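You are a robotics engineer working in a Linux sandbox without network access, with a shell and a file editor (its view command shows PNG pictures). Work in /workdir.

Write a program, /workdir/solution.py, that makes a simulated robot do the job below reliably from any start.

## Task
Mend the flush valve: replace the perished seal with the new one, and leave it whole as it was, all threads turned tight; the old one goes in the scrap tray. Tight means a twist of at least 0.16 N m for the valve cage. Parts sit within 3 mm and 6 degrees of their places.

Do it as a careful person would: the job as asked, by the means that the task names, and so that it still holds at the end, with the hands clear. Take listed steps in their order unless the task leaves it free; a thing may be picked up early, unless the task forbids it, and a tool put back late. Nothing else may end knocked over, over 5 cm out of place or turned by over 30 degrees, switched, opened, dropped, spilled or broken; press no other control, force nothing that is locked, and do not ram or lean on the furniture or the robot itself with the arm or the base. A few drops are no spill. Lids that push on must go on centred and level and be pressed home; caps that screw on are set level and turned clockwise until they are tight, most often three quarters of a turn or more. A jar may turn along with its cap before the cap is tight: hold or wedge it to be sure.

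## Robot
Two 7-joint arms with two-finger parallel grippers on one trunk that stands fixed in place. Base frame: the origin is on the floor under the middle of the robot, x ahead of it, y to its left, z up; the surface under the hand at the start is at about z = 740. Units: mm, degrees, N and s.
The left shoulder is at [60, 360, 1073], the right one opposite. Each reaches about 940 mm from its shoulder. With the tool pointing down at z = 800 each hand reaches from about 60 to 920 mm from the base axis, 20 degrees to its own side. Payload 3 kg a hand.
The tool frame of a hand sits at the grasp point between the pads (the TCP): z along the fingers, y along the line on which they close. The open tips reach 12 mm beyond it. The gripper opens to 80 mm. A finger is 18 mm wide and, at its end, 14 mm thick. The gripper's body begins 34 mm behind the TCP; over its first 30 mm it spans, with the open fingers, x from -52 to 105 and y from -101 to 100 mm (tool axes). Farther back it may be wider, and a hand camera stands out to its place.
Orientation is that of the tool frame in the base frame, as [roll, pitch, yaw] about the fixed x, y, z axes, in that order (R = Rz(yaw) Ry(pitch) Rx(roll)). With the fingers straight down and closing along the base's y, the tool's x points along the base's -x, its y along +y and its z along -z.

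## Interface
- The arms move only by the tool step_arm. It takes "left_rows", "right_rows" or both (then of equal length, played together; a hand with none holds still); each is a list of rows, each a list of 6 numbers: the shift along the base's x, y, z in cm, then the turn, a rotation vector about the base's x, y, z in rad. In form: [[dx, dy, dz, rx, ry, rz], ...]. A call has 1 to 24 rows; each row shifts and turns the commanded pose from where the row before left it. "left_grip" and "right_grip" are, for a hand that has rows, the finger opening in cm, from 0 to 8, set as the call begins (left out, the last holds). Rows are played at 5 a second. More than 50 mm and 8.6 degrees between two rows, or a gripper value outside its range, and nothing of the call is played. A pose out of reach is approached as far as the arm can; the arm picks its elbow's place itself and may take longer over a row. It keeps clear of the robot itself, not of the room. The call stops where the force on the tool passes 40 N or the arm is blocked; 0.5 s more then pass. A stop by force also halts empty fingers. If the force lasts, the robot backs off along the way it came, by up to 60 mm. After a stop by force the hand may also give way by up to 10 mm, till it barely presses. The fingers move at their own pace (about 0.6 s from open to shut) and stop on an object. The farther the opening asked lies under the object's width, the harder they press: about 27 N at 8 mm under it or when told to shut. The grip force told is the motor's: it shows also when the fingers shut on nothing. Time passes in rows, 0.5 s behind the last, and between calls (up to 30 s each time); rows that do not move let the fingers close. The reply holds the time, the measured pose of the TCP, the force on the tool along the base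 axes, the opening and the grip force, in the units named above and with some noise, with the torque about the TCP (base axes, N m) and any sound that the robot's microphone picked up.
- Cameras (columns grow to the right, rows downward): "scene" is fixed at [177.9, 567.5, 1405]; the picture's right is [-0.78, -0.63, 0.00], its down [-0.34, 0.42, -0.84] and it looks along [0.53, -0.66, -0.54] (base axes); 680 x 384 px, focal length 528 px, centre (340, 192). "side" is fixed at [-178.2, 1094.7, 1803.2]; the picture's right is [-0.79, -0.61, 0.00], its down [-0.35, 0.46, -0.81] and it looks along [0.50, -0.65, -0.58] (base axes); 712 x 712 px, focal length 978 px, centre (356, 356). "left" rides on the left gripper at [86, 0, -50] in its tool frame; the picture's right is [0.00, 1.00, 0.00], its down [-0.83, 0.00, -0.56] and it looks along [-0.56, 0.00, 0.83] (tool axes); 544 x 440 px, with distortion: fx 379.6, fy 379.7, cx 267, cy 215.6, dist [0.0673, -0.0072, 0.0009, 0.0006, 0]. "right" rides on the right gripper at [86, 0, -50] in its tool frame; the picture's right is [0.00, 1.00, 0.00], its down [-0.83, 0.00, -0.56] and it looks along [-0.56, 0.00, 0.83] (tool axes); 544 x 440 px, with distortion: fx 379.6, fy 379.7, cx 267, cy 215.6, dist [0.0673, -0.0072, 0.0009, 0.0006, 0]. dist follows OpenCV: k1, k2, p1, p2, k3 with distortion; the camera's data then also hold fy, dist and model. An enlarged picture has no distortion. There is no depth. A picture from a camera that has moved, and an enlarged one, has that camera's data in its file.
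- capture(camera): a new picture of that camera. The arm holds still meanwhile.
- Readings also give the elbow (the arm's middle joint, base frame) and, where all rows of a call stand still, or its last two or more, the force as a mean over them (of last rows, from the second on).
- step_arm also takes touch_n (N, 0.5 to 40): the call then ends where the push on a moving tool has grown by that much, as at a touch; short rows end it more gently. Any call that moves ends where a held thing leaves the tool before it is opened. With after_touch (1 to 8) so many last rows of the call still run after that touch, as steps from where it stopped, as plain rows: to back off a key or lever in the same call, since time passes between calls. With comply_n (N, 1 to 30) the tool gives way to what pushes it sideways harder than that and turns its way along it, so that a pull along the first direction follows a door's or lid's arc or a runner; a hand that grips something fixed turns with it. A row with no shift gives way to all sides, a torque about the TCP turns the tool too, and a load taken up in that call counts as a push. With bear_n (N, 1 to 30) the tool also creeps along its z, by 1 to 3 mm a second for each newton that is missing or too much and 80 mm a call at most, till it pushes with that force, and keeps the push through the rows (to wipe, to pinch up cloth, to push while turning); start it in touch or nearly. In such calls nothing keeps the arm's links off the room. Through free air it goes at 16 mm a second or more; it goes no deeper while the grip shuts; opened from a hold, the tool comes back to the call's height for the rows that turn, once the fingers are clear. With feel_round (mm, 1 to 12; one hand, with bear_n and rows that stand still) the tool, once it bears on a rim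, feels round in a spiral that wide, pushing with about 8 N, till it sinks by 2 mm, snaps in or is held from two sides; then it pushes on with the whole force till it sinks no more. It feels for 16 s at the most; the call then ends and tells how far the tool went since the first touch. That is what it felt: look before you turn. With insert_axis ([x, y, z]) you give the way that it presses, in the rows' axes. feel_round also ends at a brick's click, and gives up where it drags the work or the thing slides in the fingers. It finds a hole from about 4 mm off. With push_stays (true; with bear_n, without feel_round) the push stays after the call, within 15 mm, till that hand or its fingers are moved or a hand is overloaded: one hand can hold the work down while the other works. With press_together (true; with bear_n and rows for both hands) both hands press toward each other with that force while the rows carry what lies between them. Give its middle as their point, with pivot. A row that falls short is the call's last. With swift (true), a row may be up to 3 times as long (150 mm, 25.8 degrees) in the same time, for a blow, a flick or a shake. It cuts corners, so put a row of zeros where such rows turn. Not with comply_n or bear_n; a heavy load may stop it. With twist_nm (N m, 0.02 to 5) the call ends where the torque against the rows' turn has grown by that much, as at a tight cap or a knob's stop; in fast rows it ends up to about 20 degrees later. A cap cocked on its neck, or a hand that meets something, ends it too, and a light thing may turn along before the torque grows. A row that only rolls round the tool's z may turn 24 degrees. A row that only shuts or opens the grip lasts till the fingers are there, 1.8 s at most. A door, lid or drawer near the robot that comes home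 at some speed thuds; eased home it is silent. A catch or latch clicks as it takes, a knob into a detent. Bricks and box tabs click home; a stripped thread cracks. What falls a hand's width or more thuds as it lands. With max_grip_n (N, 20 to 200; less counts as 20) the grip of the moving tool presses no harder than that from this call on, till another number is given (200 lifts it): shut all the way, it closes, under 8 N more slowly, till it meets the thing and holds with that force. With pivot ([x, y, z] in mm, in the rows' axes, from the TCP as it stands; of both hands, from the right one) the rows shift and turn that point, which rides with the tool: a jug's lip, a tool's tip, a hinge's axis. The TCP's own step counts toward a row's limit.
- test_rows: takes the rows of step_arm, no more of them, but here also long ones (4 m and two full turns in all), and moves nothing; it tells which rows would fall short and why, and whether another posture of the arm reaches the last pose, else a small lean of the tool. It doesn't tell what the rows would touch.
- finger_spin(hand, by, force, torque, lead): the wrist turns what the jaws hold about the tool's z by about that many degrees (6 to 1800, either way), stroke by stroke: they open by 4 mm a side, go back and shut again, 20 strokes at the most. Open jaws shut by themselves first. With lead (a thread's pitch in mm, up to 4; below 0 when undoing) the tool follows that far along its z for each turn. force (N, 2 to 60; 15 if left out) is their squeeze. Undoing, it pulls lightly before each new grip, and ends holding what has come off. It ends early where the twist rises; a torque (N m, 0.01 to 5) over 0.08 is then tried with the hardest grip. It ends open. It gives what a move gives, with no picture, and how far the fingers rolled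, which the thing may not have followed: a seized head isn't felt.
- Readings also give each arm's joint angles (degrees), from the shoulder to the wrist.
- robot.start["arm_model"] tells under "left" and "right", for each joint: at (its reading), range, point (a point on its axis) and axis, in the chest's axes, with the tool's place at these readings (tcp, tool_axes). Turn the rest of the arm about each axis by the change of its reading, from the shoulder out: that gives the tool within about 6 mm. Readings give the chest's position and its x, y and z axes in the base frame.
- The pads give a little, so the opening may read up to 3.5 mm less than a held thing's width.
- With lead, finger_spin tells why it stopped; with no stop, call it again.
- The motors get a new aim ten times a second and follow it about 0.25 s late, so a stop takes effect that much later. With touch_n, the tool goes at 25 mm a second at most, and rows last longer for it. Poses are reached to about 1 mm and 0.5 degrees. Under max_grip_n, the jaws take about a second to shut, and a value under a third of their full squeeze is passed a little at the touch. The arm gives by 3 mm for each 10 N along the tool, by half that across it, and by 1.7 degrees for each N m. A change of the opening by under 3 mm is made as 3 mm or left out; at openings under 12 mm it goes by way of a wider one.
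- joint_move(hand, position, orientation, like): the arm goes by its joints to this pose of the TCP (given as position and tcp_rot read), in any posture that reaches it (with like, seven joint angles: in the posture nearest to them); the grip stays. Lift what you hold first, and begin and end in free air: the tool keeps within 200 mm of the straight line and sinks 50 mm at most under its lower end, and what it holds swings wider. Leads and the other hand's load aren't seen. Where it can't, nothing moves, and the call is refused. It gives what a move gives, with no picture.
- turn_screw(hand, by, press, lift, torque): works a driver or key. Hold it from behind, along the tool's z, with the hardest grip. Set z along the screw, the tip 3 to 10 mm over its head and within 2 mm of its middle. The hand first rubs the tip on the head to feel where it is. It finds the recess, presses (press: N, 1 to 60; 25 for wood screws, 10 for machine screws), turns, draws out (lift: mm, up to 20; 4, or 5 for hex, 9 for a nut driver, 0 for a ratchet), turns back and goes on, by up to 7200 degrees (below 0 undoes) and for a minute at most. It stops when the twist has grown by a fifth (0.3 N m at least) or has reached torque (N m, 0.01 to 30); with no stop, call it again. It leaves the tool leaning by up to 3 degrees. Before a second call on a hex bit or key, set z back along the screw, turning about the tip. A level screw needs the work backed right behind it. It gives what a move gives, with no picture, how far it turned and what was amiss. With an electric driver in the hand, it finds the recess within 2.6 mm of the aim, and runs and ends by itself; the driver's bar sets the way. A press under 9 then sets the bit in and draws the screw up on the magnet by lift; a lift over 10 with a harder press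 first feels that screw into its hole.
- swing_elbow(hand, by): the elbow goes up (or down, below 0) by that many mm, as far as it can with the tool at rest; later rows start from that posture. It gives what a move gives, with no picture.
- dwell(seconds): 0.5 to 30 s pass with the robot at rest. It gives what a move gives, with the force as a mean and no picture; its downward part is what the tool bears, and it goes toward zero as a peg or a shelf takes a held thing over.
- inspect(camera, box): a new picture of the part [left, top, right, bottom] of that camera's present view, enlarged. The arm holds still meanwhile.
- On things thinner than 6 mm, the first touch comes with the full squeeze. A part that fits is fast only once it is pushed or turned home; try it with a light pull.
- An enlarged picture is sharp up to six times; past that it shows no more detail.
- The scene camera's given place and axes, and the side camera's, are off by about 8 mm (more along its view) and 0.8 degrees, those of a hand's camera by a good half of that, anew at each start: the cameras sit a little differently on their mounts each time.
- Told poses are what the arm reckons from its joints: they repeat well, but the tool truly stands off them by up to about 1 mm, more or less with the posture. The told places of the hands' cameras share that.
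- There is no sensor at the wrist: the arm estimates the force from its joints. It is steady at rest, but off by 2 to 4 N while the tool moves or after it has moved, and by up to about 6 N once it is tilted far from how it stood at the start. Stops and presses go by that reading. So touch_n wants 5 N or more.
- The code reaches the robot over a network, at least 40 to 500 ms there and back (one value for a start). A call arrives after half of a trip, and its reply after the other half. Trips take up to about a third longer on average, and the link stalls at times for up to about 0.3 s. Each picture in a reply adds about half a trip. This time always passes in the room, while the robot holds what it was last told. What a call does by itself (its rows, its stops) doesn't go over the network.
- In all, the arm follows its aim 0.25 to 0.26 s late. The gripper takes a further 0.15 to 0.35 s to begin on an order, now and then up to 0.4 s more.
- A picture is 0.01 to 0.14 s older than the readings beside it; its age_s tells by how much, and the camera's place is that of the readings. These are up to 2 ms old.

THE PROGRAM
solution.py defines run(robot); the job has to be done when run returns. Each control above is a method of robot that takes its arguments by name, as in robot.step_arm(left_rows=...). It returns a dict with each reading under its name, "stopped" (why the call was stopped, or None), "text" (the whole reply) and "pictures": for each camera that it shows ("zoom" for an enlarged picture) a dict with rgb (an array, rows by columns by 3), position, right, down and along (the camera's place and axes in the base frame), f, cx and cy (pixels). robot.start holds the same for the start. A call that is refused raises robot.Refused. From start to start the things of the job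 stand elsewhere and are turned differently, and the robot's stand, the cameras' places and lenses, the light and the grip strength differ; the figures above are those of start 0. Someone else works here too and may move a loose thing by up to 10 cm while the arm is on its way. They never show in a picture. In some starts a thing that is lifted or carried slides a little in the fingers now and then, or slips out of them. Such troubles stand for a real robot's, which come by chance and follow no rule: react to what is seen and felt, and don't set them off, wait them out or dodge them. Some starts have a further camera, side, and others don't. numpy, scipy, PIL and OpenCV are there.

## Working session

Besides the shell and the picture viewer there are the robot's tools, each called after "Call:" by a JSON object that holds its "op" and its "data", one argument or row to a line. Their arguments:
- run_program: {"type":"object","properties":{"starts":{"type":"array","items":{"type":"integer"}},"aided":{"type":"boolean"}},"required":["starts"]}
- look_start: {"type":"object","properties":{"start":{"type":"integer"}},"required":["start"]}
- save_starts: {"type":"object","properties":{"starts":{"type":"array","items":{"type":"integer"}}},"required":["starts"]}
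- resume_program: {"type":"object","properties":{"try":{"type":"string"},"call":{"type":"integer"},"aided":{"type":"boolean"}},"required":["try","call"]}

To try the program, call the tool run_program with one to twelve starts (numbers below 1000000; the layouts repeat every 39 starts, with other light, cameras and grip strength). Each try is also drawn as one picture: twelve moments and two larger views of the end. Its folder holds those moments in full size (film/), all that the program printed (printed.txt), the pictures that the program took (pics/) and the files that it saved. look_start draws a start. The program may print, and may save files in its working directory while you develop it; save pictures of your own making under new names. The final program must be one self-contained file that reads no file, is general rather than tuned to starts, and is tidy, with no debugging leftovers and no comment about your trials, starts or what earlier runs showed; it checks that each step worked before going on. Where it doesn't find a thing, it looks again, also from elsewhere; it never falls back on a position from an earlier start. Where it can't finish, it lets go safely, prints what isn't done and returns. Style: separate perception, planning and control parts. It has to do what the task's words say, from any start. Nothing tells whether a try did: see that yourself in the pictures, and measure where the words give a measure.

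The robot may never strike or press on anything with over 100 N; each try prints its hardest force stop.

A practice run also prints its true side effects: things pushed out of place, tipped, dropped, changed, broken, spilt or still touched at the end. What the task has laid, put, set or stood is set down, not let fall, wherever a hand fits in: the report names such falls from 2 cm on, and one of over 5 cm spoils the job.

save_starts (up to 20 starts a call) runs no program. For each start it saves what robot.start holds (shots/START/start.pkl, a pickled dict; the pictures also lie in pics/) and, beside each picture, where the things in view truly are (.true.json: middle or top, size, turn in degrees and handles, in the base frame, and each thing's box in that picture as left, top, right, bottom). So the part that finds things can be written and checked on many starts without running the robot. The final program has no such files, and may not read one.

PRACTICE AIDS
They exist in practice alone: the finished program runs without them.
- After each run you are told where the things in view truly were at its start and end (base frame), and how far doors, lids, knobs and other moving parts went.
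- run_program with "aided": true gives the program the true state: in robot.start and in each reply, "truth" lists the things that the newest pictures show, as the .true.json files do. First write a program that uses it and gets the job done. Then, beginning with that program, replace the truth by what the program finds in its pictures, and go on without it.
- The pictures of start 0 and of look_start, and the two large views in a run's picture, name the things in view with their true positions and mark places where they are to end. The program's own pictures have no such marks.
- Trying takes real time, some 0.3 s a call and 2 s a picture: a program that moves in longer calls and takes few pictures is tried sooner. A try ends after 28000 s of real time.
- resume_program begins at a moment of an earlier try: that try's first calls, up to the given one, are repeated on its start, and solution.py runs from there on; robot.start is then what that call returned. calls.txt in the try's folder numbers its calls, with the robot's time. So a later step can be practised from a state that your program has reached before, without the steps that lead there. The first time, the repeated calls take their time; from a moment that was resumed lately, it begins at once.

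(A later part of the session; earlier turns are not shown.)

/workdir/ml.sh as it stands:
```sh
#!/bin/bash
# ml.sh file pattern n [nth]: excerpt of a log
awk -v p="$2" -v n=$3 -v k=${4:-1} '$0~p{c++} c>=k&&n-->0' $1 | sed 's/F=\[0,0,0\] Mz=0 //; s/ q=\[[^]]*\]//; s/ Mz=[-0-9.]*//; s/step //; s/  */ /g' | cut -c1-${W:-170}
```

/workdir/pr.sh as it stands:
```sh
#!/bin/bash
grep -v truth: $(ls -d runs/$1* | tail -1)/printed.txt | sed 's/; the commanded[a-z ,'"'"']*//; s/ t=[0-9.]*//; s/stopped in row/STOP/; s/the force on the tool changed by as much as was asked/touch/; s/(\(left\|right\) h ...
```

View /tmp/a.png

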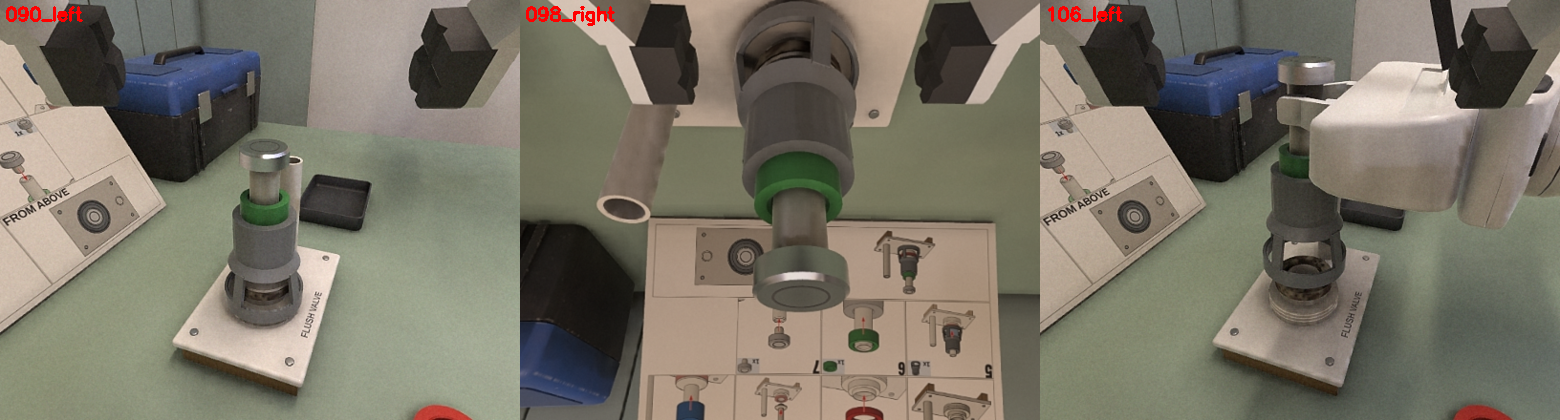

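```bash
cd /workdir && W=215 ./ml.sh runs/018_start60/log.txt "-> hanging" 112 | grep -v -E "fit_ring|calibrate|plan_grip" | sed 's/liftube[^ ]* //; s/flubutt[^ ]* //; s/stopped in row/ST/; s/the force on the tool changed by as much as was asked; the commanded pose now/touch/'; tail -8 runs/018_start62/log.txt | cut -c1-200
```

```text
 -> hanging_offset: [-0.9 0. 0. ]
[84] 156.7 r n7 p=[548.7,129.0,966.2] h=175.1 tl=90.0 F=[0.3,1.6,1.1] w=23.8/37.2 storing[548,130,922]y112t1 valcage[549,130,867]y112t1
[85] 158.2 r n4 p=[535.7,109.4,908.0] h=175.1 tl=90.0 F=[0.0,1.1,-0.3] w=23.8/37.6 storing[535,110,864]y112t1 valcage[536,110,809]y112t1
[86] 161.7 r n14 p=[509.7,-141.7,907.7] h=164.9 tl=90.0 F=[-0.3,1.9,-0.5] w=23.8/37.5 storing[509,-141,864]y102t0 valcage[510,-141,809]y102t0
[87] 163.5 r n6 p=[510.9,-139.7,884.4] h=164.8 tl=90.0 F=[-0.7,1.0,0.9] w=23.8/37.1 storing[510,-139,842]y101t0 valcage[511,-139,787]y102t0
== remove_old_seal (call 87, t=163.5)
[88] 165.8 l n7 g69.0 p=[659.9,129.9,844.9] h=-55.9 tl=0.3 F=[-0.7,-0.4,-0.1] w=68.8/0.1 storing[510,-139,842]y102t0 flubutt[511,-140,897]y-106t0
[89] 167.2 l n4 p=[660.1,128.6,806.7] h=-56.0 tl=0.3 F=[-0.9,0.1,1.2] w=68.8/0.0 storing[510,-140,842]y102t0
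[90] 168.4 l n1 g51.0 p=[660.0,128.6,806.8] h=-56.0 tl=0.3 F=[-0.9,0.1,1.2] w=55.3/16.7 perseal[660,130,801]y-90t0
[91] 169.8 l n5 p=[660.0,128.7,822.6] h=-56.0 tl=0.2 F=[-0.9,-1.0,-0.1] w=51.1/1.4 ST 4 (left hand): the held thing left the tool; the commanded pose is now the measured one perseal[660,130,814]y-90t0
[92] 170.8 l n2 p=[659.9,129.0,834.5] h=-56.0 tl=0.2 F=[0.0,0.0,-0.9] w=51.1/1.1 perseal[660,130,826]y-90t1
== lay_aside (call 92, t=170.8)
 -> plan_rest: ([515.38 129.22 744.5 ],G[515.38 129.22 753.5 ]h-52t0)
[93] 172.0 l n2 p=[660.5,129.1,870.1] h=-56.0 tl=0.2 F=[-1.7,-0.3,-0.8] w=51.1/1.0 perseal[660,130,862]y-90t1
[94] 174.0 l n6 p=[514.9,129.4,869.8] h=-51.9 tl=0.2 F=[-0.2,-0.2,-0.3] w=51.1/1.1 perseal[514,130,861]y-86t0
[95] 175.5 l n4 p=[515.9,129.5,788.0] h=-51.9 tl=0.3 F=[0.4,-0.3,1.4] w=51.1/1.3 perseal[515,131,780]y-86t0
[96] 177.0 l n4 p=[515.4,128.9,753.8] h=-51.9 tl=0.3 F=[-1.0,0.9,2.0] w=51.1/0.6 perseal[515,130,746]y-86t1
[97] 178.2 l n1 g64.0 p=[515.4,129.0,753.8] h=-51.9 tl=0.3 F=[-1.1,0.9,2.1] w=64.1/0.1 perseal[515,130,744]y-86t0
[98] 179.7 l n4 p=[515.1,130.0,833.6] h=-51.9 tl=0.3 F=[-0.3,-0.7,-1.3] w=64.1/0.1 
[100] 180.8 capt l n0 p=[515.1,129.9,833.4] h=-51.9 tl=0.3 F=[-0.3,-0.6,-1.3] w=64.1/0.0 flubutt[511,-139,897]y-106t0
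 -> spot_seal: [513.78 132.22 744.5 ]
 -> lay_aside: True
== fetch_new_seal (call 100, t=180.8)
== stand_astride (call 100, t=180.8)
== search (call 100, t=180.8)
[101] 183.2 l n6 p=[515.4,129.6,1040.0] h=-51.9 tl=0.2 F=[-0.9,-0.2,-1.1] w=64.1/0.1 
[102] 185.1 l n6 p=[716.2,220.3,1059.6] h=-68.2 tl=10.1 F=[-1.4,0.0,-0.4] w=64.1/0.0 storing[510,-140,842]y101t0 valcage[510,-139,787]y102t0
[104] 186.3 capt l n0 p=[716.2,220.6,1060.1] h=-68.0 tl=10.0 F=[-1.3,0.0,0.5] w=64.1/0.1 flubutt[511,-140,897]y-106t0
 -> spot_seal: [749.88 133.22 744.5 ]
 -> search: True
[105] 190.5 l n14 g69.0 p=[749.5,133.0,834.0] h=-173.5 tl=0.1 F=[-0.5,-1.0,-0.2] w=69.1/0.0 liftube[510,-140,837]y-106t0
[107] 191.6 capt l n0 p=[749.3,133.7,833.3] h=-173.2 tl=0.1 F=[-0.7,-1.1,0.1] w=69.1/0.1 liftube[511,-140,837]y-106t0
 -> spot_seal: [752.72 131.72 744.5 ]
[108] 193.8 l n5 p=[751.2,131.0,754.0] h=-173.3 tl=0.1 F=[-0.3,1.0,-0.3] w=69.1/0.0 
[110] 194.9 capt l n0 p=[751.1,130.9,753.4] h=-173.2 tl=0.1 F=[-0.4,0.8,0.2] w=69.1/0.1 
 -> stand_astride: (G[749.88 133.22 753.5 ]h-173t0,[750.03 130.95 744. ])
[111] 196.7 l n1 g52.0 p=[751.1,130.9,753.5] h=-173.2 tl=0.1 F=[-0.4,0.8,0.2] w=52.6/1.2 newseal[750,131,745]y102t0
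[113] 197.8 capt l n0 p=[751.1,130.9,753.4] h=-173.2 tl=0.1 F=[-0.4,0.8,0.2] w=52.3/1.0 
[114] 199.7 l n5 p=[751.2,131.3,787.7] h=-173.2 tl=0.1 F=[0.0,-0.2,-0.5] w=52.3/0.8 newseal[751,132,777]y102t0
[116] 200.9 capt l n0 p=[751.3,131.3,788.0] h=-173.2 tl=0.1 F=[0.0,-0.2,-0.4] w=52.3/0.5 
 -> held_offset: [-0.73 0. 11.46]
 -> fetch_new_seal: ([-1.04 -0. 9.41],0,F[-1.01 -0.12 9.36]lean179.7e0.09)
== lower_on_seat (call 116, t=200.9)
[117] 202.5 l n2 p=[750.5,131.2,834.5] h=-173.2 tl=0.1 F=[-0.1,-1.1,-0.3] w=52.3/0.9 newseal[750,131,824]y102t0
[118] 206.1 l n15 p=[660.3,129.6,835.9] h=-56.3 tl=0.3 F=[0.8,-0.9,-0.5] w=52.3/0.9 newseal[661,129,825]y-141t0
[119] 206.9 l n1 p=[660.1,130.5,833.1] h=-55.9 tl=0.1 F=[-0.2,-0.7,0.4] w=52.3/1.2 newseal[661,130,822]y-141t0
[121] 208.1 capt l n0 p=[660.1,130.4,833.2] h=-56.0 tl=0.1 F=[-0.1,-0.7,0.4] w=52.3/0.8 newseal[661,130,823]y-141t0
 -> held_offset: [-1.51 0. 11.4 ]
[122] 209.4 l n2 p=[659.6,130.5,823.1] h=-55.9 tl=0.6 F=[-1.0,-0.5,1.1] w=52.3/0.4 newseal[660,130,812]y-141t1
[123] 211.6 l n6 p=[659.5,130.0,813.4] h=-56.1 tl=0.1 F=[0.2,-0.7,0.6] w=53.2/4.1 ST 6 (left hand): touch li newseal[660,130,803]y-
[124] 213.1 l n4 p=[660.1,130.5,836.6] h=-56.0 tl=0.1 F=[-0.6,-0.4,-2.1] w=52.3/0.0 newseal[661,130,824]y-141t0
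[126] 214.2 capt l n0 p=[660.1,130.6,836.4] h=-56.0 tl=0.1 F=[-0.5,-0.4,-1.9] w=52.3/0.9 
 -> held_offset: [-1.76 0. 13.23]
[127] 215.6 l n2 p=[660.3,130.6,824.6] h=-55.9 tl=0.1 F=[-1.2,-0.9,1.1] w=52.3/1.1 newseal[661,130,812]y-141t0
[128] 216.4 l n1 p=[661.1,131.1,824.5] h=-55.9 tl=0.1 F=[-1.0,-1.6,-0.1] w=52.3/0.5 newseal[662,131,812]y-141t0
[129] 217.2 l n1 p=[660.9,130.6,824.7] h=-56.0 tl=0.4 F=[0.3,0.3,-1.2] w=52.3/0.7 newseal[661,130,812]y-141t1
[130] 219.0 l n6 p=[660.6,129.7,818.2] h=-55.9 tl=0.4 F=[-0.3,0.0,0.5] w=52.3/0.8 ST 6 (left hand): touch li newseal[661,129,806]y-
[131] 220.5 l n4 p=[661.0,131.4,838.0] h=-56.0 tl=0.1 F=[-1.2,-0.6,-1.2] w=52.3/1.8 newseal[662,131,825]y-141t6 flubutt[511,-139,897]y-106t0
[133] 221.6 capt l n0 p=[661.2,131.4,838.2] h=-55.9 tl=0.1 F=[-1.3,-0.8,-1.2] w=52.3/1.2 newseal[662,131,826]y-141t6 flubutt[511,-140,897]y-106t0
 -> held_offset: None
 -> lower_on_seat: False
== lay_aside (call 133, t=221.6)
 -> plan_rest: ([515.38 249.22 744.5 ],G[515.38 249.22 753.5 ]h-49t0)
[134] 224.4 l n8 p=[515.0,248.3,794.8] h=-49.2 tl=0.1 F=[0.4,-0.2,0.0] w=52.3/0.8 newseal[516,248,782]y-135t6
[135] 225.2 l n1 p=[516.1,249.4,788.7] h=-48.3 tl=0.1 F=[-0.8,-0.3,0.8] w=52.3/1.3 newseal[517,249,776]y-134t7
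[136] 226.7 l n4 p=[515.2,249.7,753.5] h=-48.8 tl=0.1 F=[-0.7,-1.3,2.6] w=52.4/1.4 newseal[516,249,744]y-134t0
[137] 227.9 l n1 g64.0 p=[515.1,249.9,753.4] h=-48.8 tl=0.2 F=[-1.1,-0.7,0.8] w=64.3/0.1 newseal[516,249,744]y-133t0
[138] 229.5 l n4 p=[515.5,249.3,833.3] h=-48.7 tl=0.2 F=[-1.0,0.4,-0.3] w=64.3/0.0 flubutt[511,-139,897]y-106t0
[140] 230.7 capt l n0 p=[515.4,249.1,833.2] h=-48.8 tl=0.4 F=[-0.6,0.2,-0.5] w=64.3/0.1 flubutt[511,-140,897]y-106t0
 -> spot_seal: [514.61 249.99 744.5 ]
 -> lay_aside: True
== fetch_new_seal (call 140, t=230.7)
== stand_astride (call 140, t=230.7)
[141] 232.3 l n1 g69.0 p=[515.5,250.0,833.3] h=-43.6 tl=0.2 F=[-1.7,-1.4,-0.6] w=69.4/0.1 
[143] 233.5 capt l n0 p=[515.5,250.1,833.4] h=-43.6 tl=0.2 F=[-1.7,-1.3,-0.6] w=69.4/0.0 
 -> spot_seal: [515.45 249.49 744.5 ]
[144] 235.6 l n5 p=[516.7,248.0,754.0] h=-43.6 tl=0.2 F=[-1.2,0.9,0.2] w=69.4/0.0 liftube[510,-140,837]y-106t0
[146] 236.8 capt l n0 p=[516.5,247.8,754.0] h=-43.6 tl=0.2 F=[-1.2,0.7,0.3] w=69.4/0.1 liftube[511,-140,837]y-106t0
 -> stand_astride: (G[514.61 249.99 753.5 ]h-44t0,[517.16 247.81 743.98])
[147] 238.4 l n1 g52.0 p=[516.5,247.8,754.1] h=-43.6 tl=0.2 F=[-1.5,0.6,0.2] w=50.2/2.9 newseal[516,249,745]y-133t0
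[149] 239.5 capt l n0 p=[516.4,247.6,753.5] h=-43.6 tl=0.2 F=[-1.7,0.9,1.8] w=50.8/4.0 
[150] 241.4 l n5 p=[516.2,247.9,789.4] h=-43.6 tl=0.1 F=[-0.9,0.4,-2.1] w=51.8/0.1 newseal[516,249,744]y-133t0
[152] 242.6 capt l n0 p=[516.4,247.9,789.1] h=-43.6 tl=0.2 F=[-0.8,0.5,-2.0] w=51.8/0.0 
 -> held_offset: None
[153] 243.8 l n1 p=[516.9,247.1,790.7] h=-43.6 tl=0.2 F=[-1.0,0.0,-1.3] w=51.8/0.0 
[154] 245.2 l n4 p=[515.7,247.7,761.1] h=-43.6 tl=0.1 F=[-4.2,-0.1,17.6] w=51.7/0.0 flubutt[510,-140,897]y-106t0
[155] 246.1 l n1 p=[515.7,247.7,761.0] h=-43.6 tl=0.1 F=[-11.3,1.0,32.0] w=51.7/0.0 
[156] 247.0 l n1 p=[516.6,248.1,761.2] h=-43.6 tl=0.1 F=[-3.8,-0.1,7.7] w=51.8/0.0 ST 1 (left hand): the force on the tool passed its limit at 50 N (the readings are from after the liftube[511,-140,837]y
[69] 145.2 capt l n0 p=[549.8,144.6,1021.4] h=-70.0 tl=24.7 F=[0.3,0.4,-0.9] Mz=0.04 w=78.3/0.0  
   -> fit_ring: F[610.06 -20.75 879.85]lean0.0e0.30
   -> locate_stop_ring: [610.06 -20.75 879.85]
[70] 147.2 step r n4 p=[371.1,-239.9,1100.6] h=15.2 tl=9.8 F=[1.6,-0.9,0.1] Mz=-0.22 w=80.0/0.0 q=[12,-34,8,145,5,79,1]  
[72] 148.5 capt r n0 p=[371.4,-240.0,1100.5] h=15.2 tl=9.8 F=[1.7,-0.9,0.4] Mz=-0.27 w=80.0/0.1  
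   -> plan_park: ([ 499.93 -190.56  740.  ],-15.00)
[73] 150.2 step l n1 g80.0 p=[549.7,144.8,1021.4] h=-70.0 tl=24.7 F=[0.0,-0.1,-0.9] Mz=0.06 w=78.3/0.0 q=[22,-4,-1,136,32,36,-74]  
[74] 151.2 step r n1 g80.0 p=[371.3,-240.0,1100.6] h=15.2 tl=9.8 F=[1.7,-0.9,0.3] Mz=-0.27 w=80.0/0.1 q=[12,-34,8,145,5,79,1]  
```

```bash
cd /workdir && wc -l src/*.py && cat src/a_head.py src/d_control.py
```

```text
   76 src/a_head.py
  312 src/b_perception.py
  209 src/c_planning.py
  249 src/d_control.py
  476 src/e_job.py
   55 src/z_debug.py
 1377 total
"""Replace the seal of a flush valve.

The left hand unscrews the cage from the side. The right hand lifts cage, float,
tube, stop ring and button off as one stack and holds it aside, while the left
hand swaps the seals. The stack goes back and is screwed tight, and the right
hand lays the old seal in the scrap tray.

Lengths are in mm and in the base frame unless said otherwise, angles in degrees.
"""
import warnings
from collections import namedtuple
from contextlib import suppress

import cv2
import numpy as np
from scipy import ndimage
from scipy.optimize import least_squares
from scipy.spatial.transform import Rotation

# ------------------------------------------------------------------ the parts

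Ring = namedtuple("Ring", "outer inner height chamfer channel")

TABLE = 740.0
STOP_RING = Ring(outer=20.7, inner=None, height=16.0, chamfer=0.0, channel=1)
SEAL = Ring(outer=27.9, inner=19.0, height=9.0, chamfer=0.75, channel=0)
TRAY_SIZE = (130.0, 100.0)

# The two seals, with how much warmer in colour than its surroundings each is at least.
Kind = namedtuple("Kind", "name warmth")
NEW, OLD = Kind("new seal", 0.6), Kind("old seal", 0.08)

# Heights of the middle of a part, or of the place where it is gripped.
SEAL_ON_TABLE = TABLE + 4.5
SEAL_IN_TRAY = TABLE + 8.5
CAGE_FOOT = TABLE + 38.0  # unscrewed
SEAL_ON_SEAT = TABLE + 60.5
CAGE_GRIP = TABLE + 108.0
STOP_RING_HEIGHT = TABLE + 134.0
TUBE_GRIP = TABLE + 164.0
OVERHEAD = TABLE + 300.0

CAGE_WIDTH = 55.0
TUBE_WIDTH = 25.0
THREAD_PITCH = 4.0
STACK_HANG = 146.0  # from the grip on the tube down to the foot of the hanging cage

# The valve's body as (x range, y range, top) and (x, y, radius, top), from its axis.
PLATE = ((-58, 58), (-116, 62), TABLE + 31)
POSTS = ((0, 0, 34, TABLE + 47), (0, 0, 28, TABLE + 65), (0, -80, 12, TABLE + 147))

# The hand's camera in the tool frame.
CAMERA_AT = np.array([86.0, 0.0, -50.0])
CAMERA_LOOKS = np.array([-0.56, 0.0, 0.83])

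UP = np.array([0.0, 0.0, 1.0])


class Trouble(Exception):
    """A step could not be done."""


def at(place, z):
    """The point at height z over a place."""
    return np.array([place[0], place[1], z], float)


def apart(a, b):
    """Distance between two places, heights aside."""
    return float(np.hypot(a[0] - b[0], a[1] - b[1]))


def heading_vector(heading):
    return np.array([np.cos(np.radians(heading)), np.sin(np.radians(heading)), 0.0])


# -------------------------------------------------------------------- control

STILL = np.zeros(6)

# Joint angles that pick the arm's posture, with the tool down and with it level.
POSTURES = {("left", "down"): [0, 20, 0, 100, 0, 60, 0], ("left", "level"): [-15, 40, 40, 110, 115, 50, 10],
            ("right", "down"): [0, 0, 0, 110, 0, 70, 10], ("right", "level"): [60, 15, -18, 125, -125, 60, -28]}


class Link:
    """The robot with its latest readings."""

    def __init__(self, robot):
        self.robot, self.readings = robot, robot.start

    def call(self, name, **arguments):
        try:
            reply = getattr(self.robot, name)(**arguments)
        except self.robot.Refused as refusal:
            raise Trouble(f"{name} was refused: {refusal}") from refusal
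        self.readings = {**self.readings, **reply}
        return reply


class Arm:
    """One arm with its hand and its camera."""

    def __init__(self, link, side):
        self.link, self.side = link, side
        self.model = link.readings["arm_model"][side]
        self.reach = Reach(np.add(link.readings["chest position"], self.model["point"][0]))
        self.mount = np.zeros(6)

    def read(self, name):
        return np.array(self.link.readings[f"{self.side}_{name}"], float)

    @property
    def pose(self):
        return Pose(self.read("position"), Rotation.from_euler("xyz", self.read("tcp_rot"), degrees=True))

    @property
    def width(self):
        return float(self.read("width"))

    @property
    def closing_line(self):
        return self.pose.rotation.apply([0, 1, 0])

    def look(self):
        """A picture from the hand's camera, once the arm has settled."""
        self.link.call("dwell", seconds=0.5)
        return View(self.link.call("capture", camera=self.side)["pictures"][self.side], self.mount)

    def way_to(self, goal):
        """Shift and rotation vector from the present pose to another, the way round that the wrist allows."""
        now = self.pose
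        turn = (goal.rotation * now.rotation.inv()).as_rotvec()
        wrist_axis = now.rotation.apply(np.dot(self.model["tool_axes"], self.model["axis"][-1]))
        lowest, highest = self.model["range"][-1]
        wrist_angle = self.read("joint angles")[-1] + np.degrees(turn @ wrist_axis)
        if np.linalg.norm(turn) > 1.5 and not lowest < wrist_angle < highest:
            turn *= 1 - 2 * np.pi / np.linalg.norm(turn)
        return np.r_[goal.position - now.position, turn]

    def play(self, rows, opening=None, **guards):
        """Play rows of shifts and rotation vectors; returns why they were stopped, or None."""
        arguments = {f"{self.side}_rows": (np.array(rows) / [10, 10, 10, 1, 1, 1]).tolist(), **guards}
        if opening is not None:
            arguments[f"{self.side}_grip"] = opening / 10
        return self.link.call("step_arm", **arguments)["stopped"]

    def grip(self, opening):
        self.play([STILL], opening)

    def move(self, goal, opening=None, step=40.0, **guards):
        """Set out straight for a pose; returns why the hand was stopped, or None."""
        way = self.way_to(goal)
        count = int(max(np.linalg.norm(way[:3]) / step, np.degrees(np.linalg.norm(way[3:])) / 8)) + 1
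        for done in range(0, count, 24):
            stop = self.play([way / count] * min(24, count - done), opening, **guards)
            if stop:
                return stop
        return None

    def go(self, goal, opening=None, step=40.0, within=3.0):
        """Go straight to a pose through free air, and make sure of the arrival."""
        for _ in range(4):
            stop = self.move(goal, opening, step)
            if stop and "left the tool" not in stop:
                raise Trouble(f"the {self.side} arm was stopped: {stop}")
            way = self.way_to(goal)
            miss, twist = np.linalg.norm(way[:3]), np.degrees(np.linalg.norm(way[3:]))
            if miss <= within and twist < 2:
                return
        if miss > max(within, 3) or twist > 4:
            raise Trouble(f"the {self.side} arm falls {miss:.0f} mm short of a pose")

    def feel_way(self, goal, touch):
        """Go gently to a pose; tells whether it was reached without meeting anything firm."""
        for _ in range(5):
            before = np.linalg.norm(self.way_to(goal)[:3])
            stop = self.move(goal, step=4, touch_n=touch)
            left = np.linalg.norm(self.way_to(goal)[:3])
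            if not stop or left < 2.5:
                return True
            if before - left < 4:
                break
        return False

    def change_posture(self, goal, posture):
        """Go by the joints to a pose in free air, with the tool down or level."""
        with warnings.catch_warnings():
            warnings.simplefilter("ignore")  # a level tool has no unique roll and yaw
            angles = goal.rotation.as_euler("xyz", degrees=True)
        stop = self.link.call("joint_move", hand=self.side, position=goal.position.tolist(),
                              orientation=angles.tolist(), like=POSTURES[self.side, posture])["stopped"]
        if stop:
            raise Trouble(f"the {self.side} arm was stopped: {stop}")

    def let_go(self):
        """Set down whatever the hand holds, open it, and take it back and up."""
        if self.width < 58:
            self.move(Pose(at(self.pose.position, TABLE + 14), self.pose.rotation), step=5, touch_n=8)
        self.grip(min(self.width + 14, 80))
        if self.pose.position[2] < OVERHEAD - 40:
            position, rotation = self.pose
            self.move(Pose(position - 90 * rotation.apply(UP), rotation), step=20)
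            self.move(raised(self.pose, OVERHEAD - self.pose.position[2]))


class Wrench:
    """The left hand turning the cage from the side, stroke by stroke."""

    STROKE, OPEN = 47.0, 72.0

    def __init__(self, arm, axis):
        self.arm, self.axis = arm, axis
        self.anticlockwise_end = arm.reach.bearing(axis) - 8
        self.clockwise_end = self.anticlockwise_end - self.STROKE
        self.middle = self.clockwise_end + 20
        self.drift = np.zeros(6)

    def pose(self, heading, back=0.0, z=CAGE_GRIP):
        return side_pose(self.axis, heading, z, back)

    def stand_by(self):
        """Come level in front of the cage."""
        self.arm.change_posture(self.pose(self.middle, 140, OVERHEAD + 10), "level")
        self.arm.go(self.pose(self.middle, 90), opening=78, step=30)

    def engage(self, heading):
        self.arm.go(self.pose(self.middle), step=15)
        self.arm.go(self.pose(heading), within=1)
        self.drift = np.zeros(6)

    def withdraw(self):
        self.arm.grip(78)
        self.arm.go(self.pose(self.middle))
        self.arm.go(self.pose(self.middle, 90), step=25)

    def leave(self, rest):
        self.arm.go(self.pose(self.middle, 140, OVERHEAD + 10))
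        self.arm.change_posture(rest, "down")

    def turning(self, angle, count):
        """Rows that turn by an angle and follow the thread."""
        return [np.array([0, 0, THREAD_PITCH * angle / 360, 0, 0, np.radians(angle)]) / count] * count

    def check_hold(self):
        if abs(self.arm.width - CAGE_WIDTH) > 4:
            raise Trouble("the fingers did not close on the cage")

    def stroke(self, angle):
        """Shut the fingers and turn; returns why the hand was stopped, or None."""
        stop = self.arm.play([STILL] * 4 + self.turning(angle, 7), opening=0)
        self.check_hold()
        return stop

    def rewind(self, heading, lead_in=0.0):
        """Open the fingers and swing back, the last bit the way the next stroke will go.

        A hand that grips cannot tell where it would stand free, so the place is
        corrected by what was left over after the last swing.
        """
        goal = self.pose(heading)
        way = np.r_[self.drift[:5], self.arm.way_to(goal)[5] - np.radians(lead_in)]
        count = int(abs(np.degrees(way[5])) / 8) + 1
        rows = [STILL] * 4 + [way / count] * count + (self.turning(lead_in, 2) if lead_in else [])
        if self.arm.play(rows, opening=self.OPEN):
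            self.arm.go(goal)
        self.drift = self.arm.way_to(goal)

    def comes_up(self):
        """Whether the gripped cage follows a light pull."""
        z = self.arm.pose.position[2]
        self.arm.play([np.r_[2 * UP, 0, 0, 0]] * 2 + [STILL])
        rise = self.arm.pose.position[2] - z
        self.arm.play([np.r_[-2 * UP, 0, 0, 0]] * 2)
        return rise > 3

    def unscrew(self):
        """Turn the cage off its thread; returns the angle that took."""
        self.engage(self.clockwise_end)
        self.arm.grip(0)
        self.check_hold()
        first = (self.arm.closing_line[:2], self.arm.pose.position[:2])
        for count in range(1, 31):
            self.stroke(self.STROKE)
            if count == 1:
                self.feel_axis(first, (self.arm.closing_line[:2], self.arm.pose.position[:2]))
            if count >= 8 and self.comes_up():
                return count * self.STROKE
            self.rewind(self.clockwise_end)
        raise Trouble("the cage does not come off its thread")

    def feel_axis(self, *grips):
        """Each grip centres the hand on the cage along its closing line; two give the axis."""
        lines = np.array([line for line, _ in grips])
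        if abs(np.linalg.det(lines)) > 0.5:
            felt = np.linalg.solve(lines, [line @ place for line, place in grips])
            if apart(felt, self.axis) < 5:
                self.axis = at(felt, TABLE)

    def twist_held(self):
        """Turn a little more and let go; returns the twist that the cage bore, in N m."""
        self.arm.play(self.turning(-3, 3) + [STILL] * 3)
        loaded = self.arm.read("moment")[2]
        self.arm.play([STILL] * 6, opening=self.OPEN)
        return loaded - self.arm.read("moment")[2]

    def tighten(self, thread):
        """Screw the cage down, briskly at first and by feel toward the end of its thread."""
        self.engage(self.anticlockwise_end)
        for _ in range(30):
            brisk = thread > 170
            thread -= self.STROKE
            if brisk:
                if self.stroke(-self.STROKE):
                    thread = 0
            else:
                self.arm.grip(0)
                self.check_hold()
                stop = self.arm.play(self.turning(-self.STROKE, 20), twist_nm=0.5)
                if (stop or thread < 30) and self.twist_held() > 0.3:
                    return
            self.rewind(self.anticlockwise_end, lead_in=0 if thread > 170 else -3)
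        raise Trouble("the cage does not come tight")
```

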